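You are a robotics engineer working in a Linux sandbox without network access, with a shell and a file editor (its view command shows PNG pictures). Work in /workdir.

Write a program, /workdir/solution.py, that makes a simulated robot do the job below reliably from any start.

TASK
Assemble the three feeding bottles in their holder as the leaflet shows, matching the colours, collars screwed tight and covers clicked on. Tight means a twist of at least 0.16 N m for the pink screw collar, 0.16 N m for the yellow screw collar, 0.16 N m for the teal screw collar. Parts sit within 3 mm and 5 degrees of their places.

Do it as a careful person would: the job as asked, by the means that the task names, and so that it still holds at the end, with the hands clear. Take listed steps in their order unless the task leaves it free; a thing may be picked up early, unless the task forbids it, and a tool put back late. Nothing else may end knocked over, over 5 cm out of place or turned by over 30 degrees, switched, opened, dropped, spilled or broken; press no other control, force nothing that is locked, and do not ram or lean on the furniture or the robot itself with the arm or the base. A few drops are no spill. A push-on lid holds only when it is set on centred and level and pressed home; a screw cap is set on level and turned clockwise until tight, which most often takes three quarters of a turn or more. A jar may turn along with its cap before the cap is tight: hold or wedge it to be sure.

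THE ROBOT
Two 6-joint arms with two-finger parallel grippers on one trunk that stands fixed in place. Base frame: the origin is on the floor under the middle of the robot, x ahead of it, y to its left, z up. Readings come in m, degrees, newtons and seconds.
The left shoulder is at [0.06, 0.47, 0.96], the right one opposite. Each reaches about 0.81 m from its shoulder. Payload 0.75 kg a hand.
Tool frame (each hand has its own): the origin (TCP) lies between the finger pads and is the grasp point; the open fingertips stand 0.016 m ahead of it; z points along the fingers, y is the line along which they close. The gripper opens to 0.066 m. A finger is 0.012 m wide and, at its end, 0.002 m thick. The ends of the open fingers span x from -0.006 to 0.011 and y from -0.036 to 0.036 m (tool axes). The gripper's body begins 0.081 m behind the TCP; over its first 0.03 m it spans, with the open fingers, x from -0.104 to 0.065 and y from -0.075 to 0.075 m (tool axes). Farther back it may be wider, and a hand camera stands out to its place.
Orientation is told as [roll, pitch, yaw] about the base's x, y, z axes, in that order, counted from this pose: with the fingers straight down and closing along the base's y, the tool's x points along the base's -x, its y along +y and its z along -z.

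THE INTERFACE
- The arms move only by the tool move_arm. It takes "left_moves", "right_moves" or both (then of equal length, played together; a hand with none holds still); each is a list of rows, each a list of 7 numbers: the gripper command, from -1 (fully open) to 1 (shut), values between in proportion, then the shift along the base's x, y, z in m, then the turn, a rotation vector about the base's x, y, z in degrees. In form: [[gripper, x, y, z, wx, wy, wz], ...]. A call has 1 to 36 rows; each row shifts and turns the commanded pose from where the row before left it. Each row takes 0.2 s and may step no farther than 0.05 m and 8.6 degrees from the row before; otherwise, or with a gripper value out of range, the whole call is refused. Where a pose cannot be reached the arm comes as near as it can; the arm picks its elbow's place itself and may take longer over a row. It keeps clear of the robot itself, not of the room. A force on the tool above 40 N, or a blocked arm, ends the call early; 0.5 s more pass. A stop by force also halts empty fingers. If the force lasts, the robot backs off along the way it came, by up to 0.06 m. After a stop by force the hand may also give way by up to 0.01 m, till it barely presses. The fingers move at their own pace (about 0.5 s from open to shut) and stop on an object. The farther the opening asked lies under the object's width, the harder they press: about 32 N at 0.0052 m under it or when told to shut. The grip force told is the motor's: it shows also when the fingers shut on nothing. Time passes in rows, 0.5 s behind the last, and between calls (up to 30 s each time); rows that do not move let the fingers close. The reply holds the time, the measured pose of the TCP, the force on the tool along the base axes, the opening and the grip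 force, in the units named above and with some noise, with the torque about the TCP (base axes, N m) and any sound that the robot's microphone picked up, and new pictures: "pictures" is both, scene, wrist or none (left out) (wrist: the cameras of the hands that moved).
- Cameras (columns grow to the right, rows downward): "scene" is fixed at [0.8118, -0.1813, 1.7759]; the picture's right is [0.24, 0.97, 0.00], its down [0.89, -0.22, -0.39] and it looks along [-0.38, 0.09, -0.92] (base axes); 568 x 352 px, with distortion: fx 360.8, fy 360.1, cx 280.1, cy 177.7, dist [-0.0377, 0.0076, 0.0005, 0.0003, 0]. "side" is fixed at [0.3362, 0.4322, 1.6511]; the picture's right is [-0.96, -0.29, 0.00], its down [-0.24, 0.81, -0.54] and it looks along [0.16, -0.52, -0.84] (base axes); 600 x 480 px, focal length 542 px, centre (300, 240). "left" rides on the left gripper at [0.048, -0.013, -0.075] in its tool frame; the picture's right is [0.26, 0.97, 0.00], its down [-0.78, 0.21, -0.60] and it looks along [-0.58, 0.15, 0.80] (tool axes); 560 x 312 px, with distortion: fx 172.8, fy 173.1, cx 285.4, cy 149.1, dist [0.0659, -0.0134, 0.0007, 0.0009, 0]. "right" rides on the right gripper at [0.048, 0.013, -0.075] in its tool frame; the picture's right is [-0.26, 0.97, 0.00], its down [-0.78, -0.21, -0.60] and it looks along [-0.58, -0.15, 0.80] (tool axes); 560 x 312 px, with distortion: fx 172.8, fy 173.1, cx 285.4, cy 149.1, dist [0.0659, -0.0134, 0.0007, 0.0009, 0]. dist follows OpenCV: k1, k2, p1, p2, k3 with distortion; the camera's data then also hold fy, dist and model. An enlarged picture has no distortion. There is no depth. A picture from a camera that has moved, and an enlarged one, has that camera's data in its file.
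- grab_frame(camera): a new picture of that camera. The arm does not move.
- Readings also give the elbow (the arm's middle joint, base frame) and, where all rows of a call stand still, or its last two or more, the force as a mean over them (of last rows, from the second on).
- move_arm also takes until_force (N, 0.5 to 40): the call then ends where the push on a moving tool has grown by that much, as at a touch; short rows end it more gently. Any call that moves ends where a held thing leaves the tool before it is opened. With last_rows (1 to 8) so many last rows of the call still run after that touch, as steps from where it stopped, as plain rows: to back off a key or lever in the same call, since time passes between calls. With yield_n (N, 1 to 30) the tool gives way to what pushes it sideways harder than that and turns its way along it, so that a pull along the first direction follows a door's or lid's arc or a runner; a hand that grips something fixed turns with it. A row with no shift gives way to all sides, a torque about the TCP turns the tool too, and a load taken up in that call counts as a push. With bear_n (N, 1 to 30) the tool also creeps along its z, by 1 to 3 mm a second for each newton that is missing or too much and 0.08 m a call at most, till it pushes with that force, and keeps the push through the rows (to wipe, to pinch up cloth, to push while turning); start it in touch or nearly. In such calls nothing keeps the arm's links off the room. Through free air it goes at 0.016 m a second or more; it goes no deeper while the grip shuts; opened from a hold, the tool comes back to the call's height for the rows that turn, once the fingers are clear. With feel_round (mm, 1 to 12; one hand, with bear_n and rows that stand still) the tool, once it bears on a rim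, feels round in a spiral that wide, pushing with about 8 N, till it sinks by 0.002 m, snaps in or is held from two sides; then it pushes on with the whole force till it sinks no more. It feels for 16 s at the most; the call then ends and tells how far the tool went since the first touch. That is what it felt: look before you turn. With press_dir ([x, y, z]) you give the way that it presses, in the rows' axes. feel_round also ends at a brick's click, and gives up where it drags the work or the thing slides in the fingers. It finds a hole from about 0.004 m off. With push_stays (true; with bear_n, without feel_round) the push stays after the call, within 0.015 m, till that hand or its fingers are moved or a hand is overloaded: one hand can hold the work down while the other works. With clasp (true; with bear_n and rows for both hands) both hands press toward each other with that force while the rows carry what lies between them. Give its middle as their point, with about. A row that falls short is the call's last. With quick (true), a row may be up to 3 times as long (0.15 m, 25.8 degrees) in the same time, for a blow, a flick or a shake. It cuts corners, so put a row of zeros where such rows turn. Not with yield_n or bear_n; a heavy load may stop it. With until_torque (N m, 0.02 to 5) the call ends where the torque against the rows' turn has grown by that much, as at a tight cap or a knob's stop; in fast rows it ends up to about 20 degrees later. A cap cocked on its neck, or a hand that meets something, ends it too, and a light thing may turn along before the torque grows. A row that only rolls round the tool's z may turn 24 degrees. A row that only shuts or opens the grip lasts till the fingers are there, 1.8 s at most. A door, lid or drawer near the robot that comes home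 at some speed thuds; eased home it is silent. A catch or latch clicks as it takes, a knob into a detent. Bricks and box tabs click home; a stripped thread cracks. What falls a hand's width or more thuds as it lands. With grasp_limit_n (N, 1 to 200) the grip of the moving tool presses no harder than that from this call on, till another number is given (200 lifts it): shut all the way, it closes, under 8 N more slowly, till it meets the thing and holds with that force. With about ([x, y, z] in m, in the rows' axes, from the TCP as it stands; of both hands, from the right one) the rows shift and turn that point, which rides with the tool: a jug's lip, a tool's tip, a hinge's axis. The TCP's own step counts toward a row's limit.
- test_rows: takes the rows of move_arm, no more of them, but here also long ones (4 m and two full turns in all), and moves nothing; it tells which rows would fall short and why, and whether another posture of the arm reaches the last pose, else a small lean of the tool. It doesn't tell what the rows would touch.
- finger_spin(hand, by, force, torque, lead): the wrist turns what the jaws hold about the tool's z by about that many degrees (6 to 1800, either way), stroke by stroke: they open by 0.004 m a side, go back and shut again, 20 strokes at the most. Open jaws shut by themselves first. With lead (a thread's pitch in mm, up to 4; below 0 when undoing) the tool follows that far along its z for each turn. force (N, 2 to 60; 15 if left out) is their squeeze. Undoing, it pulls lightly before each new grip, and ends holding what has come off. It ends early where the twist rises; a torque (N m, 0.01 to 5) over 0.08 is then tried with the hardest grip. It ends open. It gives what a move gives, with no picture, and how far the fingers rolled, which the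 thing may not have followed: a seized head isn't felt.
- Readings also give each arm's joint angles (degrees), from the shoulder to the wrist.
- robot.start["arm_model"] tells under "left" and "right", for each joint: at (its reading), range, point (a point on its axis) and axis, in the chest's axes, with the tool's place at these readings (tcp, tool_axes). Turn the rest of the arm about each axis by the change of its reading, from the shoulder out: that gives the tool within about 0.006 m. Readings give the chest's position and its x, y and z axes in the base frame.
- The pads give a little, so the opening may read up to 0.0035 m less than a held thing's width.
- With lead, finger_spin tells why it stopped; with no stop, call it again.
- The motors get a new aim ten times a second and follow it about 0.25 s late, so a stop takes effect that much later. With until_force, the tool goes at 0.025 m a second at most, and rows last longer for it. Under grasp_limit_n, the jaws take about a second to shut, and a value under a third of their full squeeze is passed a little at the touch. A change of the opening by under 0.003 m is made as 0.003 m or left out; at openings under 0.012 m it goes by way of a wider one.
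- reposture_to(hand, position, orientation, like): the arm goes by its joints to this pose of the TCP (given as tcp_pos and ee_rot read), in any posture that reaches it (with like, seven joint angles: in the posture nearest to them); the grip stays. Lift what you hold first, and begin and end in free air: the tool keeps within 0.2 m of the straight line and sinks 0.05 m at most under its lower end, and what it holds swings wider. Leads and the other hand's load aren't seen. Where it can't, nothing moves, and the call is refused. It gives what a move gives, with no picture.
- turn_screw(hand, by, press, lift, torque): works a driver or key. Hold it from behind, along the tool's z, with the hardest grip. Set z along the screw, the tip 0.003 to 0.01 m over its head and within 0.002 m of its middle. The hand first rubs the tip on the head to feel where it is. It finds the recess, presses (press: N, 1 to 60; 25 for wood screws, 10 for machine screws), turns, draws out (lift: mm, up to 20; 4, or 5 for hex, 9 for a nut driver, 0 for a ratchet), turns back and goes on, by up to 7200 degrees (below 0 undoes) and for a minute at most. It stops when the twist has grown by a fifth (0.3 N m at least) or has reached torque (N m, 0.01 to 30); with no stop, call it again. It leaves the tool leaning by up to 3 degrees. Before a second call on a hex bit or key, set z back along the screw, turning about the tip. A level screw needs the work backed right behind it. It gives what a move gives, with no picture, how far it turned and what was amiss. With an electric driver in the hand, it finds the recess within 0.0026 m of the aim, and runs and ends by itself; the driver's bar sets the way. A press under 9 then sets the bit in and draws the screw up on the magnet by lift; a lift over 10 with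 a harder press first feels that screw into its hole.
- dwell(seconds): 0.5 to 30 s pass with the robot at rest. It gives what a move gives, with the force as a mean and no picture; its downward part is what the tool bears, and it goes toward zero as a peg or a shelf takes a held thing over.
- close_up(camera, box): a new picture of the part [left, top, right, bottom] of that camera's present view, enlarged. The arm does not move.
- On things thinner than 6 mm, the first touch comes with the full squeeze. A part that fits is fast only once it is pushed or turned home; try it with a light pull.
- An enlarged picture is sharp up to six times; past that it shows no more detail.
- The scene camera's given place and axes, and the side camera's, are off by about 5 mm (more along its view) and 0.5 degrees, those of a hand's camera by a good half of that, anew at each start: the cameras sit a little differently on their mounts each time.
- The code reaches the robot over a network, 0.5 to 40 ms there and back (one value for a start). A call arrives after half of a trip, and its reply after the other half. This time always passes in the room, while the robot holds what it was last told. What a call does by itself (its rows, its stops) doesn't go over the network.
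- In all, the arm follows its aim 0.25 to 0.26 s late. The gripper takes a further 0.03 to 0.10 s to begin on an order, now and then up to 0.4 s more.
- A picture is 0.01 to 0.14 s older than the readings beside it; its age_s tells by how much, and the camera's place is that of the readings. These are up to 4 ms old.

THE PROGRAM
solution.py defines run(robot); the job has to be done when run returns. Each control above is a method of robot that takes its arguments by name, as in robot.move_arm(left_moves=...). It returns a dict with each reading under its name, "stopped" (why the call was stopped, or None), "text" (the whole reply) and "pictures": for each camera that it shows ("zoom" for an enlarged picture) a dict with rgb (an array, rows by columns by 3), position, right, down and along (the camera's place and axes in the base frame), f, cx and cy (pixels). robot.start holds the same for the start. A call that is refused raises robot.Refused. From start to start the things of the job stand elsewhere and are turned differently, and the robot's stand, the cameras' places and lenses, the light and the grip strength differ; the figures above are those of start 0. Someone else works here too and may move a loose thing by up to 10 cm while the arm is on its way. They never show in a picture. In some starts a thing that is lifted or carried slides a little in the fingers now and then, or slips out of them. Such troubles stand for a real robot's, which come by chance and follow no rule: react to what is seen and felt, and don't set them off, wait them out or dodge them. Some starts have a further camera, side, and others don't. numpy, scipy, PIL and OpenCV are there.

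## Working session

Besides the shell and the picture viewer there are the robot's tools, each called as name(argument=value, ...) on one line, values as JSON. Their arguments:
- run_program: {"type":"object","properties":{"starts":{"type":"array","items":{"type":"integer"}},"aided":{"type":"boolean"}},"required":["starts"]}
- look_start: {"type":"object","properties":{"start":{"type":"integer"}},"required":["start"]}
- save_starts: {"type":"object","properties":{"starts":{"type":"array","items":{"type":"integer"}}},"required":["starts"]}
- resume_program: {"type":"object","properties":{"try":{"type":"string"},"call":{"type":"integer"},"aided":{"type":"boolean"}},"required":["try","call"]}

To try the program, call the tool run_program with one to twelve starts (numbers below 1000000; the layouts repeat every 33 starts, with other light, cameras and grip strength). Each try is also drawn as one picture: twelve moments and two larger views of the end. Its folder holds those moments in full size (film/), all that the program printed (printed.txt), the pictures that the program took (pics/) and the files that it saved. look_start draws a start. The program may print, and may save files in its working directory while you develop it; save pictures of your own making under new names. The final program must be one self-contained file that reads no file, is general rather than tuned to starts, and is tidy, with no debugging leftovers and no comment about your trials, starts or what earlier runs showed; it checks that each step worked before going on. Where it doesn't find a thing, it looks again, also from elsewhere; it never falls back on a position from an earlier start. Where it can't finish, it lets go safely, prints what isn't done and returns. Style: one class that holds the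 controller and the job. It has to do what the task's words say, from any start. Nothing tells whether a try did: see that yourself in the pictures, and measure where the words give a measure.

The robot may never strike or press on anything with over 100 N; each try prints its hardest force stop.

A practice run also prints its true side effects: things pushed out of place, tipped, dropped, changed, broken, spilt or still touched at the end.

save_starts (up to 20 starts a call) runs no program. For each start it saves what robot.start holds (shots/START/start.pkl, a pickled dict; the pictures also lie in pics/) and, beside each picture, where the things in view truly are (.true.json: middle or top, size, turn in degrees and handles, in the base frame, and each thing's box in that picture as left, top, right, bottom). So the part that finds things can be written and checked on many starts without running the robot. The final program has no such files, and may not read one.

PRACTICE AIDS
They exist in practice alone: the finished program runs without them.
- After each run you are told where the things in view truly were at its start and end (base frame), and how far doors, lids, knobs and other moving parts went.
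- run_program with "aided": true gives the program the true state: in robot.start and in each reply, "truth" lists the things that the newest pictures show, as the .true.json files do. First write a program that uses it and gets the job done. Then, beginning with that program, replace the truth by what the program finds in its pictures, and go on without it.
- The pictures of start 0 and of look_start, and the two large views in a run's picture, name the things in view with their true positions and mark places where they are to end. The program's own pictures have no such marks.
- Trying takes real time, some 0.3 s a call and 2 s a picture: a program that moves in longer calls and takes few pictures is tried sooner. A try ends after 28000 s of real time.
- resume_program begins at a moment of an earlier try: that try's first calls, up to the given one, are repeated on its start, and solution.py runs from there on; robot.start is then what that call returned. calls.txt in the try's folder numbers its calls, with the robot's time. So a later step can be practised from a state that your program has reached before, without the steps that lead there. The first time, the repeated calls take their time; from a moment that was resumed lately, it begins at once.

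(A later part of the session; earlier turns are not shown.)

run_program(starts=[99,138,126,127,130,134,133,135])

```text
start 99: the program ran to its end; ended at 1190 s after 1007 calls; force stops 0; side effects: none; picture: runs/025_start99/film.png
truly, at the start (base frame, m): pink feeding bottle middle [0.514, 0.23, 0.805], turned -21.0 degrees; blue vent tube middle [0.674, 0.195, 0.764], turned -158.0 degrees; silicone teat middle [0.438, -0.015, 0.773], turned -78.0 degrees; yellow feeding bottle middle [0.418, 0.116, 0.805], turned -31.0 degrees; blue vent tube middle [0.606, 0.09, 0.785], turned 143.0 degrees; silicone teat middle [0.399, -0.497, 0.751], turned 67.0 degrees; teal feeding bottle middle [0.404, 0.217, 0.805], turned -62.0 degrees; blue vent tube middle [0.568, 0.149, 0.764], turned 117.0 degrees; silicone teat middle [0.397, -0.222, 0.773], turned 15.0 degrees; pink screw collar middle [0.489, -0.336, 0.763], turned -130.0 degrees; pink teat cover middle [0.408, -0.384, 0.776], turned -176.0 degrees; yellow screw collar middle [0.669, -0.337, 0.763], turned 111.0 degrees; yellow teat cover middle [0.668, -0.464, 0.77], turned 97.0 degrees; teal screw collar middle [0.509, -0.422, 0.763], turned 75.0 degrees; teal teat cover middle [0.572, -0.273, 0.776], turned 46.0 degrees; bottle holder middle [0.56, -0.095, 0.768], turned -90.0 degrees
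truly, at the end (base frame, m): pink feeding bottle middle [0.56, -0.016, 0.814], turned -29.0 degrees; blue vent tube middle [0.56, -0.015, 0.834], turned 106.0 degrees; silicone teat middle [0.56, -0.015, 0.891], turned -177.0 degrees; yellow feeding bottle middle [0.559, -0.095, 0.814], turned -97.0 degrees; blue vent tube middle [0.559, -0.095, 0.834], turned 33.0 degrees; silicone teat middle [0.558, -0.175, 0.891], turned 90.0 degrees; teal feeding bottle middle [0.558, -0.175, 0.814], turned -73.0 degrees; blue vent tube middle [0.558, -0.174, 0.834], turned 133.0 degrees; silicone teat middle [0.558, -0.094, 0.891], turned -96.0 degrees; pink screw collar middle [0.56, -0.016, 0.868], turned -81.0 degrees; pink teat cover middle [0.56, -0.016, 0.897], turned 139.0 degrees; yellow screw collar middle [0.559, -0.095, 0.868], turned 38.0 degrees; yellow teat cover middle [0.559, -0.095, 0.897], turned 151.0 degrees; teal screw collar middle [0.558, -0.175, 0.868], turned 52.0 degrees; teal teat cover middle [0.558, -0.175, 0.897], turned 38.0 degrees
Trying again: the tube of the yellow bottle does not sit well
Trying again: stopped in row 3 (left hand): the held thing left the tool; the commanded pose is now the measured one
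All three bottles are assembled.

start 138: the program ran to its end; ended at 995 s after 803 calls; force stops 0; side effects: none; picture: runs/025_start138/film.png
truly, at the start (base frame, m): pink feeding bottle middle [0.395, 0.294, 0.805], turned 169.0 degrees; blue vent tube middle [0.563, 0.264, 0.764], turned -145.0 degrees; silicone teat middle [0.489, -0.282, 0.773], turned -37.0 degrees; yellow feeding bottle middle [0.319, 0.094, 0.805], turned 77.0 degrees; blue vent tube middle [0.311, 0.278, 0.763], turned -21.0 degrees; silicone teat middle [0.413, -0.411, 0.768], turned -170.0 degrees; teal feeding bottle middle [0.478, 0.28, 0.805], turned 119.0 degrees; blue vent tube middle [0.535, 0.105, 0.795], turned -90.0 degrees; silicone teat middle [0.351, -0.375, 0.773], turned -2.0 degrees; pink screw collar middle [0.48, -0.411, 0.759], turned -170.0 degrees; pink teat cover middle [0.316, -0.095, 0.776], turned -149.0 degrees; yellow screw collar middle [0.281, -0.208, 0.763], turned -167.0 degrees; yellow teat cover middle [0.556, -0.236, 0.776], turned 174.0 degrees; teal screw collar middle [0.297, -0.296, 0.763], turned 50.0 degrees; teal teat cover middle [0.395, -0.214, 0.776], turned 151.0 degrees; bottle work board middle [0.435, -0.045, 0.767], turned -90.0 degrees
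truly, at the end (base frame, m): pink feeding bottle middle [0.459, 0.034, 0.814], turned 80.0 degrees; blue vent tube middle [0.459, 0.034, 0.834], turned 34.0 degrees; silicone teat middle [0.459, 0.034, 0.891], turned -60.0 degrees; yellow feeding bottle middle [0.459, -0.046, 0.814], turned 78.0 degrees; blue vent tube middle [0.458, -0.126, 0.834], turned 3.0 degrees; silicone teat middle [0.46, -0.046, 0.891], turned -19.0 degrees; teal feeding bottle middle [0.459, -0.126, 0.814], turned 146.0 degrees; blue vent tube middle [0.459, -0.046, 0.834], turned -96.0 degrees; silicone teat middle [0.458, -0.126, 0.891], turned 16.0 degrees; pink screw collar middle [0.459, 0.034, 0.868], turned -52.0 degrees; pink teat cover middle [0.459, 0.034, 0.897], turned -126.0 degrees; yellow screw collar middle [0.459, -0.046, 0.868], turned 111.0 degrees; yellow teat cover middle [0.459, -0.046, 0.897], turned -148.0 degrees; teal screw collar middle [0.459, -0.126, 0.868], turned 135.0 degrees; teal teat cover middle [0.459, -0.126, 0.897], turned 60.0 degrees
All three bottles are assembled.

start 126: the program ran to its end; ended at 1084 s after 873 calls; force stops 0; side effects: none; picture: runs/025_start126/film.png
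truly, at the start (base frame, m): pink feeding bottle middle [0.42, 0.349, 0.805], turned -61.0 degrees; blue vent tube middle [0.522, 0.278, 0.764], turned -16.0 degrees; silicone teat middle [0.393, -0.145, 0.773], turned 71.0 degrees; yellow feeding bottle middle [0.38, 0.199, 0.805], turned -113.0 degrees; blue vent tube middle [0.647, 0.285, 0.758], turned -34.0 degrees; silicone teat middle [0.352, 0.043, 0.773], turned 108.0 degrees; teal feeding bottle middle [0.605, 0.354, 0.805], turned 23.0 degrees; blue vent tube middle [0.456, 0.221, 0.764], turned 170.0 degrees; silicone teat middle [0.342, -0.241, 0.773], turned 69.0 degrees; pink screw collar middle [0.398, -0.36, 0.759], turned 8.0 degrees; pink teat cover middle [0.521, -0.319, 0.776], turned 24.0 degrees; yellow screw collar middle [0.51, -0.163, 0.763], turned -90.0 degrees; yellow teat cover middle [0.595, -0.317, 0.776], turned -90.0 degrees; teal screw collar middle [0.462, -0.239, 0.763], turned 62.0 degrees; teal teat cover middle [0.619, -0.17, 0.776], turned -84.0 degrees; bottle work board middle [0.485, 0.005, 0.767], turned -90.0 degrees
truly, at the end (base frame, m): pink feeding bottle middle [0.51, 0.085, 0.814], turned -56.0 degrees; blue vent tube middle [0.51, 0.006, 0.834], turned 84.0 degrees; silicone teat middle [0.51, 0.006, 0.891], turned -30.0 degrees; yellow feeding bottle middle [0.509, 0.005, 0.814], turned -96.0 degrees; blue vent tube middle [0.509, 0.085, 0.834], turned -14.0 degrees; silicone teat middle [0.509, 0.085, 0.891], turned 106.0 degrees; teal feeding bottle middle [0.508, -0.075, 0.814], turned -72.0 degrees; blue vent tube middle [0.509, -0.075, 0.834], turned -140.0 degrees; silicone teat middle [0.509, -0.076, 0.891], turned -126.0 degrees; pink screw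 collar middle [0.51, 0.085, 0.868], turned 98.0 degrees; pink teat cover middle [0.51, 0.085, 0.897], turned -43.0 degrees; yellow screw collar middle [0.509, 0.005, 0.868], turned -165.0 degrees; yellow teat cover middle [0.509, 0.005, 0.897], turned -82.0 degrees; teal screw collar middle [0.508, -0.075, 0.868], turned -14.0 degrees; teal teat cover middle [0.508, -0.075, 0.897], turned -62.0 degrees
Trying again: stopped in row 4 (left hand): the held thing left the tool; the commanded pose is now the measured one
All three bottles are assembled.

start 127: the program ran to its end; ended at 1218 s after 975 calls; force stops 0; side effects: none; picture: runs/025_start127/film.png
truly, at the start (base frame, m): pink feeding bottle middle [0.357, 0.023, 0.805], turned -32.0 degrees; blue vent tube middle [0.334, 0.284, 0.76], turned 124.0 degrees; silicone teat middle [0.437, -0.135, 0.773], turned 104.0 degrees; yellow feeding bottle middle [0.41, 0.25, 0.805], turned -77.0 degrees; blue vent tube middle [0.426, 0.356, 0.764], turned 82.0 degrees; silicone teat middle [0.345, -0.287, 0.773], turned 47.0 degrees; teal feeding bottle middle [0.725, 0.34, 0.765], turned -90.0 degrees; blue vent tube middle [0.554, 0.355, 0.764], turned 166.0 degrees; silicone teat middle [0.698, -0.247, 0.751], turned -20.0 degrees; pink screw collar middle [0.561, -0.277, 0.763], turned 128.0 degrees; pink teat cover middle [0.595, -0.19, 0.776], turned -90.0 degrees; yellow screw collar middle [0.424, -0.268, 0.763], turned 131.0 degrees; yellow teat cover middle [0.343, -0.205, 0.776], turned -92.0 degrees; teal screw collar middle [0.531, -0.152, 0.763], turned -173.0 degrees; teal teat cover middle [0.595, -0.113, 0.776], turned -90.0 degrees; bottle work board middle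 [0.485, 0.055, 0.767], turned -90.0 degrees
truly, at the end (base frame, m): pink feeding bottle middle [0.508, 0.135, 0.814], turned -54.0 degrees; blue vent tube middle [0.511, -0.025, 0.834], turned -32.0 degrees; silicone teat middle [0.508, 0.135, 0.891], turned 124.0 degrees; yellow feeding bottle middle [0.509, 0.056, 0.814], turned -100.0 degrees; blue vent tube middle [0.508, 0.135, 0.834], turned 81.0 degrees; silicone teat middle [0.51, 0.056, 0.891], turned 55.0 degrees; teal feeding bottle middle [0.51, -0.025, 0.814], turned -78.0 degrees; blue vent tube middle [0.51, 0.056, 0.834], turned 149.0 degrees; silicone teat middle [0.511, -0.024, 0.891], turned 117.0 degrees; pink screw collar middle [0.508, 0.135, 0.868], turned 152.0 degrees; pink teat cover middle [0.508, 0.135, 0.897], turned -106.0 degrees; yellow screw collar middle [0.509, 0.056, 0.868], turned 81.0 degrees; yellow teat cover middle [0.509, 0.056, 0.897], turned -139.0 degrees; teal screw collar middle [0.51, -0.025, 0.868], turned 145.0 degrees; teal teat cover middle [0.51, -0.025, 0.897], turned -76.0 degrees
Trying again: the teat does not go onto the teal bottle's place
All three bottles are assembled.

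start 130: the program ran to its end; ended at 1021 s after 854 calls; force stops 0; side effects: none; picture: runs/025_start130/film.png
truly, at the start (base frame, m): pink feeding bottle middle [0.353, -0.016, 0.805], turned 89.0 degrees; blue vent tube middle [0.367, 0.205, 0.764], turned 50.0 degrees; silicone teat middle [0.341, -0.331, 0.773], turned 74.0 degrees; yellow feeding bottle middle [0.354, 0.092, 0.805], turned 59.0 degrees; blue vent tube middle [0.566, 0.235, 0.762], turned -28.0 degrees; silicone teat middle [0.364, -0.201, 0.773], turned 5.0 degrees; teal feeding bottle middle [0.44, 0.225, 0.805], turned -90.0 degrees; blue vent tube middle [0.524, 0.125, 0.764], turned -132.0 degrees; silicone teat middle [0.35, -0.484, 0.751], turned -165.0 degrees; pink screw collar middle [0.43, -0.309, 0.763], turned 104.0 degrees; pink teat cover middle [0.595, -0.34, 0.776], turned -90.0 degrees; yellow screw collar middle [0.515, -0.377, 0.763], turned -88.0 degrees; yellow teat cover middle [0.426, -0.441, 0.776], turned 132.0 degrees; teal screw collar middle [0.573, -0.261, 0.763], turned 92.0 degrees; teal teat cover middle [0.335, -0.127, 0.776], turned 69.0 degrees; bottle work board middle [0.485, -0.095, 0.767], turned -90.0 degrees
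truly, at the end (base frame, m): pink feeding bottle middle [0.51, -0.014, 0.814], turned 133.0 degrees; blue vent tube middle [0.367, 0.205, 0.764], turned 50.0 degrees; silicone teat middle [0.341, -0.331, 0.773], turned 74.0 degrees; yellow feeding bottle middle [0.51, -0.096, 0.814], turned 51.0 degrees; blue vent tube middle [0.566, 0.235, 0.762], turned -28.0 degrees; silicone teat middle [0.364, -0.201, 0.773], turned 5.0 degrees; teal feeding bottle middle [0.44, 0.225, 0.805], turned -90.0 degrees; blue vent tube middle [0.524, 0.125, 0.764], turned -132.0 degrees; silicone teat middle [0.35, -0.484, 0.751], turned -165.0 degrees; pink screw collar middle [0.43, -0.309, 0.763], turned 104.0 degrees; pink teat cover middle [0.595, -0.34, 0.776], turned -90.0 degrees; yellow screw collar middle [0.515, -0.377, 0.763], turned -88.0 degrees; yellow teat cover middle [0.426, -0.441, 0.776], turned 132.0 degrees; teal screw collar middle [0.573, -0.261, 0.763], turned 92.0 degrees; teal teat cover middle [0.335, -0.127, 0.776], turned 69.0 degrees
Trying again: a bottle is not where it was seen
Trying again: a bottle is not where it was seen
Trying again: a bottle is not where it was seen
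Trying again: a bottle is not where it was seen
Trying again: a bottle is not where it was seen
Trying again: a bottle is not where it was seen
Trying again: a bottle is not where it was seen
Trying again: a bottle is not where it was seen
Trying again: a bottle is not where it was seen
Trying again: a bottle is not where it was seen
Trying again: a bottle is not where it was seen
Trying again: a bottle is not where it was seen
Trying again: a bottle is not where it was seen
Giving up: the bottles do not get into their places
Not done: the step 'bottle' of the teal bottle.
Not done: the step 'tube' of the pink bottle.
Not done: the step 'tube' of the yellow bottle.
Not done: the step 'tube' of the teal bottle.
Not done: the step 'teat' of the pink bottle.
Not done: the step 'teat' of the yellow bottle.
Not done: the step 'teat' of the teal bottle.
Not done: the step 'collar' of the pink bottle.
Not done: the step 'collar' of the yellow bottle.
Not done: the step 'collar' of the teal bottle.
Not done: the step 'cover' of the pink bottle.
Not done: the step 'cover' of the yellow bottle.
Not done: the step 'cover' of the teal bottle.

start 134: the program ran to its end; ended at 1111 s after 895 calls; force stops 0; side effects: none; picture: runs/025_start134/film.png
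truly, at the start (base frame, m): pink feeding bottle middle [0.347, 0.481, 0.765], turned -1.0 degrees; blue vent tube middle [0.395, 0.276, 0.764], turned 47.0 degrees; silicone teat middle [0.379, -0.17, 0.773], turned -73.0 degrees; yellow feeding bottle middle [0.292, 0.291, 0.805], turned -47.0 degrees; blue vent tube middle [0.302, 0.21, 0.764], turned -38.0 degrees; silicone teat middle [0.377, -0.313, 0.767], turned 101.0 degrees; teal feeding bottle middle [0.434, 0.377, 0.805], turned -147.0 degrees; blue vent tube middle [0.474, 0.206, 0.764], turned -93.0 degrees; silicone teat middle [0.311, -0.228, 0.773], turned 63.0 degrees; pink screw collar middle [0.322, -0.098, 0.763], turned -178.0 degrees; pink teat cover middle [0.562, -0.268, 0.776], turned 176.0 degrees; yellow screw collar middle [0.453, -0.155, 0.763], turned 2.0 degrees; yellow teat cover middle [0.446, -0.265, 0.776], turned 142.0 degrees; teal screw collar middle [0.325, 0.021, 0.763], turned -117.0 degrees; teal teat cover middle [0.553, -0.092, 0.776], turned -179.0 degrees; bottle holder middle [0.46, 0.055, 0.768], turned -90.0 degrees
truly, at the end (base frame, m): pink feeding bottle middle [0.46, 0.135, 0.814], turned -120.0 degrees; blue vent tube middle [0.459, -0.025, 0.834], turned 53.0 degrees; silicone teat middle [0.461, 0.134, 0.891], turned -50.0 degrees; yellow feeding bottle middle [0.459, 0.055, 0.814], turned -150.0 degrees; blue vent tube middle [0.459, 0.055, 0.834], turned 101.0 degrees; silicone teat middle [0.459, 0.055, 0.891], turned -163.0 degrees; teal feeding bottle middle [0.458, -0.025, 0.814], turned 98.0 degrees; blue vent tube middle [0.461, 0.135, 0.834], turned 22.0 degrees; silicone teat middle [0.459, -0.025, 0.891], turned 6.0 degrees; pink screw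 collar middle [0.46, 0.135, 0.868], turned -179.0 degrees; pink teat cover middle [0.46, 0.135, 0.897], turned 176.0 degrees; yellow screw collar middle [0.459, 0.055, 0.868], turned 57.0 degrees; yellow teat cover middle [0.459, 0.055, 0.897], turned 110.0 degrees; teal screw collar middle [0.458, -0.025, 0.868], turned -100.0 degrees; teal teat cover middle [0.458, -0.025, 0.897], turned -157.0 degrees
Trying again: the bottle of the pink bottle does not sit well
All three bottles are assembled.

start 133: the program ran to its end; ended at 985 s after 793 calls; force stops 0; side effects: none; picture: runs/025_start133/film.png
truly, at the start (base frame, m): pink feeding bottle middle [0.408, 0.243, 0.805], turned 118.0 degrees; blue vent tube middle [0.463, 0.168, 0.764], turned -153.0 degrees; silicone teat middle [0.316, -0.14, 0.773], turned 165.0 degrees; yellow feeding bottle middle [0.29, 0.07, 0.805], turned 66.0 degrees; blue vent tube middle [0.307, 0.155, 0.764], turned 144.0 degrees; silicone teat middle [0.47, -0.254, 0.773], turned 107.0 degrees; teal feeding bottle middle [0.428, 0.07, 0.805], turned 77.0 degrees; blue vent tube middle [0.535, 0.055, 0.795], turned -90.0 degrees; silicone teat middle [0.425, -0.441, 0.773], turned -114.0 degrees; pink screw collar middle [0.439, -0.36, 0.763], turned -77.0 degrees; pink teat cover middle [0.284, -0.232, 0.776], turned -75.0 degrees; yellow screw collar middle [0.325, -0.046, 0.763], turned -34.0 degrees; yellow teat cover middle [0.534, -0.582, 0.763], turned -179.0 degrees; teal screw collar middle [0.572, -0.356, 0.763], turned -40.0 degrees; teal teat cover middle [0.362, -0.269, 0.776], turned -125.0 degrees; bottle work board middle [0.435, -0.095, 0.767], turned -90.0 degrees
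truly, at the end (base frame, m): pink feeding bottle middle [0.459, -0.016, 0.814], turned 34.0 degrees; blue vent tube middle [0.459, -0.017, 0.834], turned 36.0 degrees; silicone teat middle [0.459, -0.017, 0.891], turned 136.0 degrees; yellow feeding bottle middle [0.459, -0.096, 0.814], turned 39.0 degrees; blue vent tube middle [0.459, -0.176, 0.834], turned -9.0 degrees; silicone teat middle [0.459, -0.096, 0.891], turned 65.0 degrees; teal feeding bottle middle [0.459, -0.176, 0.814], turned 81.0 degrees; blue vent tube middle [0.458, -0.096, 0.834], turned -119.0 degrees; silicone teat middle [0.459, -0.176, 0.891], turned 149.0 degrees; pink screw collar middle [0.459, -0.016, 0.868], turned -121.0 degrees; pink teat cover middle [0.459, -0.016, 0.897], turned -134.0 degrees; yellow screw collar middle [0.459, -0.096, 0.868], turned -116.0 degrees; yellow teat cover middle [0.459, -0.096, 0.897], turned 36.0 degrees; teal screw collar middle [0.459, -0.176, 0.868], turned 54.0 degrees; teal teat cover middle [0.459, -0.176, 0.897], turned 138.0 degrees
Trying again: the cover of the pink bottle does not sit well
All three bottles are assembled.

start 135: the program ran to its end; ended at 1034 s after 836 calls; force stops 0; side effects: none; picture: runs/025_start135/film.png
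truly, at the start (base frame, m): pink feeding bottle middle [0.459, 0.297, 0.805], turned -79.0 degrees; blue vent tube middle [0.56, 0.292, 0.757], turned -164.0 degrees; silicone teat middle [0.317, -0.206, 0.773], turned -23.0 degrees; yellow feeding bottle middle [0.333, -0.022, 0.805], turned -20.0 degrees; blue vent tube middle [0.356, 0.097, 0.764], turned -118.0 degrees; silicone teat middle [0.321, -0.271, 0.773], turned -144.0 degrees; teal feeding bottle middle [0.674, 0.209, 0.765], turned 88.0 degrees; blue vent tube middle [0.339, 0.172, 0.764], turned -62.0 degrees; silicone teat middle [0.319, -0.448, 0.751], turned -162.0 degrees; pink screw collar middle [0.471, -0.369, 0.763], turned -90.0 degrees; pink teat cover middle [0.562, -0.29, 0.776], turned 130.0 degrees; yellow screw collar middle [0.46, -0.213, 0.763], turned -90.0 degrees; yellow teat cover middle [0.389, -0.31, 0.776], turned 101.0 degrees; teal screw collar middle [0.398, -0.41, 0.759], turned 72.0 degrees; teal teat cover middle [0.545, -0.213, 0.776], turned -90.0 degrees; bottle work board middle [0.435, -0.045, 0.767], turned -90.0 degrees
truly, at the end (base frame, m): pink feeding bottle middle [0.459, 0.034, 0.814], turned -58.0 degrees; blue vent tube middle [0.459, -0.126, 0.834], turned -13.0 degrees; silicone teat middle [0.459, 0.035, 0.891], turned -1.0 degrees; yellow feeding bottle middle [0.459, -0.046, 0.814], turned -13.0 degrees; blue vent tube middle [0.459, -0.046, 0.834], turned 72.0 degrees; silicone teat middle [0.459, -0.046, 0.891], turned -132.0 degrees; teal feeding bottle middle [0.459, -0.126, 0.814], turned -101.0 degrees; blue vent tube middle [0.459, 0.035, 0.834], turned 2.0 degrees; silicone teat middle [0.459, -0.126, 0.891], turned 172.0 degrees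; pink screw collar middle [0.459, 0.034, 0.868], turned -107.0 degrees; pink teat cover middle [0.459, 0.034, 0.897], turned 138.0 degrees; yellow screw collar middle [0.459, -0.046, 0.868], turned -136.0 degrees; yellow teat cover middle [0.459, -0.046, 0.897], turned -170.0 degrees; teal screw collar middle [0.459, -0.126, 0.868], turned 178.0 degrees; teal teat cover middle [0.459, -0.126, 0.897], turned -113.0 degrees
All three bottles are assembled.
```

```bash
cd /workdir; cp solution.py dev/solution_025.py; ls runs/025_start130 runs/025_start130/pics | head -40
```

```text
runs/025_start130:
calls.txt
film
film.png
pics
printed.txt
solution.py

runs/025_start130/pics:
000_left.json
000_left.png
000_right.json
000_right.png
000_scene.json
000_scene.png
000_side.json
000_side.png
004_scene.json
004_scene.png
005_side.json
005_side.png
008_left.json
008_left.png
010_left.json
010_left.png
013_left.json
013_left.png
015_left.json
015_left.png
018_left.json
018_left.png
020_left.json
020_left.png
023_left.json
023_left.png
027_right.json
027_right.png
030_right.json
030_right.png
032_right.json
```

```bash
cd /workdir/dev; cat src/80_act.py
```

```text
    # ---- seeing single parts

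    def neighbours(self, T, without=()):
        return [(shape, pose) for shape, pose in self.bodies(without) if norm(pose[:3, 3] - T[:3, 3]) < 0.18]

    def locate(self, arm, part, radius):
        """Measure where a loose part is, within a distance of where it was last seen."""
        view = self.hand_view(arm, apply(part.T, part.shape.skin), radius + 0.008)
        others = self.neighbours(part.T, [part])
        finds = [sharpen([view], part.shape, part.T, rest_spread(part.T), others, 6 if radius else 2.5)]
        if radius:
            finds += fit_part([view], part.kind, part.shape, apply(part.T, part.shape.anchor), radius, self.board, others)
        best = max(finds, key=lambda find: find.support * (find.share + 1))
        self.note("locate", part.kind, view, [(part.shape, best.T)], part.T, best.share, best.support)
        if best.support < 0.5 or best.support + best.share < 0.62:
            raise RuntimeError(f"a {part.kind} is not where it was seen")
        part.T = respun(best.T, part.T)

    def holds(self, arm):
        """Whether a part that was taken still keeps the fingers apart."""
        return arm.held is not None and self.finger_gap(arm) > 2.5 * MM

    def held_pose(self, arm):
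        return self.tool(arm) @ inverse(arm.held.grasp)

    def inspect(self, arm, also=np.zeros((0, 3))):
        """Measure how the held part sits in the fingers. Returns the view, which also shows the points given."""
        part = arm.held
        if not self.holds(arm):
            raise RuntimeError(f"a {part.kind} is not in the fingers")
        view = self.hand_view(arm, np.vstack([apply(self.held_pose(arm), part.shape.skin), also]), 0.008)
        T = view.tool @ inverse(part.grasp)
        best = fit_held(view, part.kind, part.shape, T, self.finger_gap(arm), self.neighbours(T))
        if best.support < 0.55:
            view = self.hand_view(arm)
            best = fit_held(view, part.kind, part.shape, T, self.finger_gap(arm), self.neighbours(T))
        self.note("inspect", part.kind, view, [(part.shape, best.T)], T, best.squash, best.support)
        part.recognised, part.width = best.support > 0.5, max(part.width, self.finger_gap(arm))
        if part.recognised:
            part.grasp = inverse(respun(best.T, T)) @ view.tool
        return view

    def sight_stack(self, view, colour, foot, others=()):
        """Where the foot of a bottle, or its empty ring, is in a view."""
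        members = [(part.shape, part.level) for part in self.stacks[colour]] or [(SHAPES["ring", colour], 0)]
        top = UP * max(height + shape.height for shape, height in members)
        foot = frame([*foot[:2, 3], self.ring_pose(colour)[2, 3]], self.board[:3, :3])
        fit = align([view], stack_edges(members, others), foot, top, [0.003] * 3 + [0.01] * 3,
                    search_widths([view], apply(foot, top), 4), 0.25 * MM)
        self.note("stack", colour, view, [(shape, fit.T @ frame(UP * height)) for shape, height in members], foot, fit.count, fit.support)
        return frame(apply(fit.T, top) - top, self.board[:3, :3]) if fit.support > 0.3 else foot

    def sight(self, arm, colour, foot, audit=False):
        """Measure, in one picture, the held part in the fingers and the stack under it. Returns the stack's foot.

        An audit makes sure that the stack's top part is still there.
        """
        part = arm.held
        view = self.inspect(arm, apply(foot, circle(0.028, {"bottle": 0.012, "tube": 0.07}.get(part.kind, 0.09), 12)))
        if not part.recognised:
            raise RuntimeError(f"a {part.kind} sits oddly in the fingers")
        held = [(part.shape, self.held_pose(arm))]
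        foot = self.sight_stack(view, colour, foot, held)
        if audit:
            top = self.stacks[colour][-1]
            hide(view, apply(held[0][1], part.shape.skin))
            find = sharpen([view], top.shape, foot @ frame(UP * top.level), [MM] * 3 + [0.02] * 3,
                           held + self.neighbours(foot, [top]), 1.5)
            self.note("audit", top.kind, find.share, find.support)
            if find.share < -0.15 and find.support < 0.82:
                self.stacks[colour].pop()
                self.unsure.add(colour)
                raise RuntimeError(f"the {top.kind} of the {colour} bottle is not in its place any more")
        return foot

    def check_place(self, arm, part, colour, foot, rest, enough=0.8):
        """Look for a part that is not yet counted to a stack on top of it; it should rest so high over its place.

        It is added to the stack if it sits well, and to the loose parts if it sits askew. Returns whether it sits well.
        """
        part.level = SEATS[part.kind][0] * MM + rest
        part.T = foot @ frame(UP * part.level)
        view = self.hand_view(arm, apply(part.T, part.shape.skin), 0.016)
        place = self.sight_stack(view, colour, foot, [(part.shape, part.T)]) @ frame(UP * part.level)
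        others, finds = self.neighbours(place), []
        enough -= 0.12 * (part.kind == "bottle")
        for tilt, heights, widest in ((0, (0, 4, 8, -4), 4), (12, (4,), 4), (24, (7,), 6), (38, (12,), 6)):
            if not any(find.support > enough + 0.07 and find.share > 0.2 for find in finds):
                starts = [place @ frame(UP * height * MM) @ turn(2, heading * DEG) @ turn(1, tilt * DEG)
                          for height in heights for heading in range(0, 360 if tilt else 1, 45)]
                finds += [sharpen([view], part.shape, start, [0.003] * 3 + [0.1] * 3, others, widest) for start in starts]
        best = max(finds, key=lambda find: find.support + 0.3 * find.share + 0.02 * (find is finds[0]))
        self.note("seated", part.kind, view, [(part.shape, best.T)], place, best.share, best.support)
        if best.support < 0.55 or best.share < 0:
            return False
        off = apply(inverse(place) @ best.T, part.shape.anchor) - part.shape.anchor
        if norm(off[:2]) > 4 * MM or off[2] > 4.5 * MM or best.T[2, 2] < np.cos(5 * DEG) or best.support < enough:
            part.T, part.quality = best.T, np.inf
            self.loose.append(part)
            return False
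        self.add_to_stack(part, colour)
        return True

    def add_to_stack(self, part, colour):
        part.T = self.ring_pose(colour) @ frame(UP * part.level)
        self.stacks[colour].append(part)
        self.unsure.discard(colour)

    # ---- taking and setting down

    def hover_posture(self, arm, T, distance):
        """The posture that holds the tool a distance back from T, leaning outward if the arm is too short for that."""
        T, leans = backed_off(T, distance), np.arange(0, 31, 2) * DEG
        axis = unit(np.cross(T[:3, 3] - arm.shoulder, UP))
        options = self.joints_for(arm, np.array([frame(T[:3, 3], rotation(axis * lean) @ T[:3, :3]) for lean in leans]))
        return options[np.argmin(np.minimum(strain(options), 50) + leans / (1.5 * DEG) + 99 * np.isnan(options).any(1))]

    def pick(self, part, colour, plan):
        """Take a loose part that is meant for a ring. Returns the plan that it was in the end taken by."""
        for attempt in range(1, 5):
            arm, expected = plan.arm, part.T
            self.note("plan", arm.name, plan.cost, plan.direct, plan.width / MM, angle_between(plan.pose[:3, 2], -part.T[:3, 2]) / DEG)
            arm.gap = opening(plan.width, plan.margin)
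            self.travel(arm, self.hover_posture(arm, plan.pose, 0.065))
            self.locate(arm, part, 0.012)
            change = difference(part.T @ frame(part.shape.anchor), expected @ frame(part.shape.anchor))
            if norm(change[:3]) < attempt * 4 * MM and norm(change[3:]) < attempt * 5 * DEG:
                break
            plan = self.plan_pick(part, colour)
            if plan is None:
                raise RuntimeError(f"there is no way to take hold of a {part.kind}")
        else:
            raise RuntimeError(f"a {part.kind} does not keep still")
        hold = inverse(expected) @ plan.pose
        self.move_line(arm, backed_off(part.T @ hold, 0.025))
        self.locate(arm, part, 0)
        self.move_line(arm, part.T @ hold, 0.008)
        self.settle(arm, part.T @ hold, 1.5 * MM, 1.5 * MM, 3)
        self.set_gap(arm, 0, grasp_limit_n=GRIP_FORCES[part.kind])
        self.note("gripped", self.finger_gap(arm) / MM, self.reading[arm.name + "_gripper_force"], difference(self.tool(arm), part.T @ hold)[:3] / MM)
        if not max(plan.width - 0.018, 2.5 * MM) < self.finger_gap(arm) < plan.width + 0.014:
            raise RuntimeError(f"the fingers do not meet a {part.kind}")
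        self.loose = [other for other in self.loose if other is not part]
        part.grasp, part.width = inverse(part.T) @ self.tool(arm), plan.width
        arm.held = part
        self.set_gap(arm, 0)
        self.lift_clear(arm)
        self.inspect(arm)
        return plan

    def lift_clear(self, arm):
        """Lift the held part out of whatever it stands in."""
        heights = np.arange(0.03, 0.11, 0.01)
        room = self.clearance(frame(UP * heights[:, None]) @ self.tool(arm), self.load_points(arm))
        self.lift(arm, heights[np.argmax(np.minimum(room, 3 * MM))])

    def lower(self, arm, T):
        """Go down to a pose in short steps, but no farther than to where the load rests on something."""
        start = self.tool(arm)
        way = difference(T, start)
        for share in np.linspace(0, 1, int(norm(way[:3]) / 0.009) + 2)[1:]:
            if not self.bears(arm):
                self.move_through(arm, [displaced(start, way * share)], blind=True)
        if not self.bears(arm):
            self.settle(arm, T, 3 * MM, 1.5 * MM)
        if self.bears(arm):
            self.relax(arm)

    def let_go(self, arm, width):
        """Open the fingers and draw back."""
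        self.set_gap(arm, opening(width, LEAVING_MARGIN))
        arm.held = None
        self.move_line(arm, self.tool(arm, self.hover_posture(arm, self.tool(arm), 0.04)), 0.01)

    def set_aside(self, arm, colour):
        """Put the held part down on the mat, so that it can be taken in a better way."""
        part = arm.held
        finishes = [(other, self.seat_costs(other, part.kind, colour)) for other in self.arms]
        for _ in range(3):
            grasp = part.grasp
            stance = self.best_stance(part, [(arm, grasp_table(grasp, part.width).view(np.recarray), np.zeros(1))], finishes)
            if stance is None:
                raise RuntimeError(f"there is no room to set down a {part.kind}")
            self.note("aside", stance.cost, stance.rest[:3, 3], stance.rest[:3, 2])
            self.travel(arm, self.joints_for(arm, frame(UP * (0.03 if part.recognised else 0.06)) @ stance.pose))
            self.inspect(arm)
            if angle_between(inverse(grasp)[:3, 2], inverse(part.grasp)[:3, 2]) < 6 * DEG:
                break
        self.lower(arm, stance.pose @ inverse(grasp) @ part.grasp)
        part.T = stance.rest
        self.loose.append(part)
        self.let_go(arm, part.width)

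    def seat(self, arm, colour):
        """Bring the held part to its place on a ring's stack, or set it aside if its grasp does not allow that."""
        part, foot, way = arm.held, self.ring_pose(colour), self.plan_seat(arm, colour)
        height, clear, line_up, _, entered, drop = np.array(SEATS[part.kind]) * MM
        if way is None:
            return self.set_aside(arm, colour)
        self.note("seat cost", len(way), np.degrees(np.arccos(-(way[[0, -1]] @ part.grasp)[:, 2, 2])))

        def pose(stage, lift=0.0):
            return foot @ frame(UP * (height + lift)) @ way[stage] @ part.grasp

        def above():
            return self.held_pose(arm)[2, 3] - foot[2, 3] - height

        self.travel(arm, self.joints_for(arm, pose(0, clear - line_up)))
        foot = self.sight(arm, colour, foot, audit=part.kind in ("teat", "collar"))
        self.unsure.add(colour)
        self.clicked = False
        for _ in range(4 if len(way) > 2 else 8):
            self.move_line(arm, pose(0), 0.006)
            foot = self.sight(arm, colour, foot)
            self.settle(arm, pose(0), {"bottle": 1.5, "tube": 2}.get(part.kind, 0.9) * MM)
            self.note("lined", difference(self.tool(arm), pose(0)) / np.repeat([MM, DEG], 3))
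            self.move_line(arm, pose(1), 0.003)
            if len(way) > 2:
                self.settle(arm, pose(1), 1.5 * MM, 1.8 * MM, 2)
                self.note("dipped", difference(self.tool(arm), pose(1)) / np.repeat([MM, DEG], 3), self.reading[arm.name + "_ft_force"])
                self.settle(arm, pose(2), 0.8 * MM, 3 * MM, 2)
                self.note("hooked", difference(self.tool(arm), pose(2)) / np.repeat([MM, DEG], 3), self.reading[arm.name + "_ft_force"])
                self.move_line(arm, pose(3), 0.002)
            foot = self.sight(arm, colour, foot)
            self.note("down", np.r_[difference(self.tool(arm), pose(-1))[:2], above()] / MM, self.reading[arm.name + "_ft_force"])
            if above() > entered or self.bears(arm):
                self.relax(arm)
                self.note("relaxed", above() / MM)
            if above() < entered or self.clicked:
                break
            self.lift(arm, max(line_up - above(), 0))
        else:
            raise RuntimeError(f"the {part.kind} does not go onto the {colour} bottle's place")
        if above() > drop:
            self.move_line(arm, frame(UP * (drop - above())) @ self.tool(arm), 0.004)
            if self.bears(arm):
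                self.relax(arm)
        self.let_go(arm, part.width)
        part.fast, part.turned, part.level = part.kind not in ("collar", "cover"), 0.0, height
        if part.kind == "cover" and self.clicked:
            part.fast = True
            self.add_to_stack(part, colour)
        elif not self.check_place(arm, part, colour, foot, THREAD_DEPTH * (part.kind == "collar")):
            raise RuntimeError(f"the {part.kind} of the {colour} bottle does not sit well")

    # ---- screwing and pressing

    def stroke(self, plan, foot, level):
        """Grip a collar and turn it clockwise, with its bottle pressed down and, as planned, tipped to wedge it.

        Returns how far it turned, and whether the twist then showed it to be tight.
        """
        arm, place = plan.arm, frame(UP * level) @ turn(2, plan.first)
        self.settle(arm, foot @ place @ plan.hold, MM, 2 * MM, 2)
        self.set_gap(arm, 0, grasp_limit_n=200)
        if abs(self.finger_gap(arm) / MM - GRIPS["collar"][0][2]) > 4:
            raise RuntimeError("the fingers do not meet the collar")
        grasp, q = inverse(foot @ place) @ self.tool(arm), self.joints(arm)
        lead = dead_band(q) * [0, 1, 1, 0, 0, 0] * np.sign(bend(q, -UP))
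        down, side = -(11 if plan.lean else 13) * UP, plan.way * 18 * plan.lean
        shares = np.linspace(0, 1, 5 if plan.lean else 1)

        def pose(turned, share=1.0):
            return tipped(foot, plan.way, share * plan.lean) @ place @ turn(2, -turned) @ grasp

        self.move_through(arm, [pose(0, share) for share in shares], down + np.outer(shares, side), lead=lead)
        self.note("leaning", difference(self.tool(arm), pose(0)) / np.repeat([MM, DEG], 3), self.reading[arm.name + "_ft_force"])
        self.note("truth", foot)
        sweep, turned, twists = plan.first - plan.last, 0.0, [0.0, 0.0]
        while turned < sweep and min(twists[-2:]) < TIGHT_TWIST:
            step = (5 if twists[-1] < TIGHT_TWIST / 2 else 2.5) * DEG if plan.lean else sweep
            angles = np.linspace(turned, min(turned + step, sweep), int(step / (7 * DEG)) + 2)[1:]
            self.move_through(arm, [pose(angle) for angle in angles], down + side, blind=True, lead=lead)
            twists.append(self.reading[arm.name + "_moment"] @ tipped(foot, plan.way, plan.lean)[:3, 2])
            turned = angles[-1]
        self.note("stroke", plan.lean / DEG, turned / DEG, difference(self.tool(arm), pose(turned)) / np.repeat([MM, DEG], 3), self.reading[arm.name + "_ft_force"], np.round(twists[2:], 2))
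        self.note("truth", foot)
        if plan.lean:
            self.move_through(arm, [pose(turned, share) for share in shares[::-1]], down / 2, blind=True, lead=lead)
        self.relax(arm)
        self.set_gap(arm, opening(GRIPS["collar"][0][2] * MM, STROKE_MARGIN))
        self.note("truth", foot)
        return turned, min(twists[-2:]) >= TIGHT_TWIST

    def screw(self, colour):
        """Run a collar down its thread, then wedge the bottle and turn on until the twist is high enough."""
        collar, foot, tight = self.stacks[colour][-1], self.ring_pose(colour), False
        width, seat = GRIPS["collar"][0][2] * MM, SEATS["collar"][0] * MM
        for lean in (0, *WEDGE_TILTS):
            plan, turned = self.plan_strokes(colour, lean), 0.0
            arm, goal = plan.arm, collar.turned + 110 * DEG if lean else THREAD_TURN - 25 * DEG
            self.note("strokes", arm.name, plan.first / DEG, plan.last / DEG, plan.cost, plan.way, np.degrees(np.arccos(-plan.hold[2, 2])))

            def pose(angle):
                return foot @ frame(UP * collar.level) @ turn(2, plan.first - angle) @ plan.hold

            arm.gap = opening(width, LEAVING_MARGIN)
            self.travel(arm, self.hover_posture(arm, pose(0), 0.04))
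            foot = self.sight_stack(self.hand_view(arm, apply(collar.T, collar.shape.skin), 0.02), colour, foot)
            self.settle(arm, self.tool(arm, self.hover_posture(arm, pose(0), 0.025)), 1.5 * MM, 5 * MM, 2)
            while collar.turned < goal and not tight:
                self.move_line(arm, pose(turned), 0.008)
                self.move_through(arm, [pose(angle) for angle in np.linspace(turned, 0, int(turned / (8 * DEG)) + 2)[1:]])
                foot = self.sight_stack(self.hand_view(arm, apply(collar.T, collar.shape.skin), 0.02), colour, foot)
                turned, tight = self.stroke(plan, foot, collar.level)
                collar.turned += turned
                collar.level = seat + THREAD_DEPTH * max(1 - collar.turned / THREAD_TURN, 0)
            self.let_go(arm, width)
            if tight:
                break
        else:
            raise RuntimeError(f"the {colour} collar does not get tight")
        self.unsure.add(colour)
        collar.fast = self.check_place(arm, self.stacks[colour].pop(), colour, foot, 0, 0.65)
        if not collar.fast:
            raise RuntimeError(f"the {colour} collar is not down on its bottle")

    def hover_over_stack(self, kind, colour):
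        """Bring the arm that can best work there over the place of a part in a stack. Returns the arm."""
        holds = grasps(kind)
        holds = holds[holds.suits & (holds.slant > 17 * DEG) & (holds.slant < 62 * DEG)]
        options = []
        for arm in self.arms:
            cost, poses = self.rate(arm, self.seat_pose(kind, colour), holds, LEAVING_MARGIN, self.bodies(), (0, 0.05))
            best = np.unravel_index(np.argmin(cost + holds.slant), cost.shape)
            options.append((cost[best] + holds.slant[best[1]], arm, poses[best]))
        cost, arm, pose = min(options, key=lambda option: option[0])
        if not np.isfinite(cost):
            raise RuntimeError(f"no hand gets to the {colour} bottle")
        arm.gap = opening(holds.width[0], LEAVING_MARGIN)
        self.travel(arm, self.hover_posture(arm, pose, 0.05))
        return arm

    def press(self, colour):
        """Press a cover down with the shut fingertips until it clicks."""
        cover, foot = self.stacks[colour][-1], self.ring_pose(colour)
        arm = self.hover_over_stack("cover", colour)
        attitude, top = self.tool(arm)[:3, :3], UP * (cover.level + cover.shape.height)

        def pose(above):
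            return frame(apply(foot, top) + UP * above, attitude) @ frame([-0.005, 0, -0.016])

        self.lift(arm, max(pose(0.015)[2, 3] - self.tool(arm)[2, 3], 0))
        arm.gap = 0.002
        self.move_line(arm, pose(0.012))
        foot = self.sight_stack(self.hand_view(arm, apply(cover.T, cover.shape.skin), 0.02), colour, foot)
        self.settle(arm, pose(0.008), 1.5 * MM)
        self.move_line(arm, pose(0), 0.004)
        drift, self.clicked = np.zeros(6), False
        for force in range(6, 60, 5):
            self.move_through(arm, [displaced(pose(0), -drift)], -force * UP, blind=True)
            drift += difference(self.tool(arm), pose(0)) * [0.7, 0.7, 0, 0.7, 0.7, 0]
            self.note("press", force, difference(self.tool(arm), pose(0)) / np.repeat([MM, DEG], 3), self.reading[arm.name + "_ft_force"], self.clicked)
            missed = self.tool(arm)[2, 3] < pose(-0.009)[2, 3]
            if self.clicked or missed or norm(self.reading[arm.name + "_ft_force"]) > 34:
                break
        self.relax(arm)
        self.lift(arm, 0.03)
        cover.fast = self.clicked
        if not cover.fast:
            self.loose.append(self.stacks[colour].pop())
            self.unsure.add(colour)
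            raise RuntimeError(f"the {colour} cover does not click")

    # ---- the job

    def undone(self, kind):
        """The colours of the bottles for which that step is still to be done."""
        index = STEPS.index(kind)
        return [colour for colour, stack in self.stacks.items() if len(stack) <= index or not stack[index].fast]

    def advance(self, kind):
        """Do the next thing for a step: fasten a part that is in its place, or fetch one."""
        for colour in self.undone(kind):
            if len(self.stacks[colour]) > STEPS.index(kind):
                return self.screw(colour) if kind == "collar" else self.press(colour)
        parts = [part for part in self.loose if part.kind == kind]
        leftward = sum(apply(inverse(self.board), part.T[:3, 3])[1] for part in parts) > 0
        for detours in (False, True):
            for colour in self.undone(kind)[::-1 if leftward else 1]:
                plans = [(self.plan_pick(part, colour, detours), part) for part in parts if part.colour in (None, colour)]
                plans = [(plan, part) for plan, part in plans if plan and (detours or plan.cost < 4.5)]
                if plans:
                    plan, part = min(plans, key=lambda option: option[0].cost)
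                    plan = self.pick(part, colour, plan)
                    return self.seat(plan.arm, colour) if plan.direct else self.set_aside(plan.arm, colour)
        raise RuntimeError(f"no {kind} is to be seen within reach")

    def free_hands(self):
        """After a mishap: stop pressing, set down what a hand still holds, and draw back."""
        for arm in self.arms:
            self.relax(arm)
            if self.holds(arm):
                self.inspect(arm)
                self.lift_clear(arm)
                self.set_aside(arm, arm.held.colour or self.undone(arm.held.kind)[0])
            elif self.tool(arm)[2, 3] < self.board[2, 3] + 0.18:
                arm.held = None
                self.set_gap(arm, min(self.finger_gap(arm) + 2 * LEAVING_MARGIN, FULL_GAP))
                self.lift(arm, 0.05)
            arm.held = None

    def take_stock(self, kind, closely=False):
        """Find the parts for a step. Look on the stacks where one may be, and with the hands' cameras if any is missing."""
        def missing(own):
            found = [part for part in self.loose if (part.kind, part.colour) == (kind, own)]
            count = self.still_wanted().count((kind, own)) - len(found)
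            if count < 0:
                weakest = min(found, key=lambda part: part.quality)
                self.loose = [part for part in self.loose if part is not weakest]
            return count > 0

        self.survey(kind if closely else None)
        owns = {colour: None if kind in ("tube", "teat") else colour for colour in self.undone(kind)}
        for colour, own in owns.items():
            if len(self.stacks[colour]) == STEPS.index(kind) and (colour in self.unsure or closely and missing(own)):
                part = Record(kind=kind, colour=own, shape=SHAPES[kind, own], fast=kind not in ("collar", "cover"),
                              turned=0.0)
                count = len(self.loose)
                self.check_place(self.hover_over_stack(kind, colour), part, colour, self.ring_pose(colour),
                                 THREAD_DEPTH * (kind == "collar"), 0.68)
                if len(self.loose) == count:
                    self.unsure.discard(colour)
        if any([missing(own) for own in owns.values()]) and not closely:
            self.take_stock(kind, True)

    def next_step(self):
        return next((kind for kind in STEPS if self.undone(kind)), None)

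    def assemble(self):
        """Do the leaflet's steps in order, each for all three bottles, going on after mishaps."""
        record, idle, surveyed = 0, 0, None
        while kind := self.next_step():
            try:
                if surveyed != kind:
                    self.free_hands()
                    self.take_stock(kind, closely=idle > 3)
                    surveyed = kind
                if self.undone(kind):
                    self.advance(kind)
            except self.MISHAPS as mishap:
                print(f"Trying again: {mishap}")
                self.note("mishap", mishap)
                surveyed = None
            done = sum(part.fast for part in self.placed())
            record, idle = max(record, done), 0 if done > record else idle + 1
            self.note("mark", f"{kind} {len(self.undone(kind))}")
            if idle > 12:
                raise RuntimeError(f"the {kind}s do not get into their places")

    def prepare(self):
        for arm in self.arms:
            self.park(arm)
        self.find_board()
        for arm in self.arms:
            self.calibrate(arm)
        self.note("mark", "calibrated")

    def withdraw(self):
        """Set down whatever is still held and take both hands away."""
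        for _ in range(3):
            try:
                if any(arm.held for arm in self.arms) or self.placed() and self.next_step():
                    self.free_hands()
                for arm in self.arms:
                    self.park(arm)
                return
            except self.MISHAPS as mishap:
                print(f"While drawing back: {mishap}")

    def run(self):
        try:
            self.prepare()
            self.assemble()
        except self.MISHAPS as mishap:
            print(f"Giving up: {mishap}")
        self.withdraw()
        for kind in STEPS:
            for colour in self.undone(kind):
                print(f"Not done: the step '{kind}' of the {colour} bottle.")
        if not self.next_step():
            print("All three bottles are assembled.")


def run(robot):
    BottleJob(robot).run()
```

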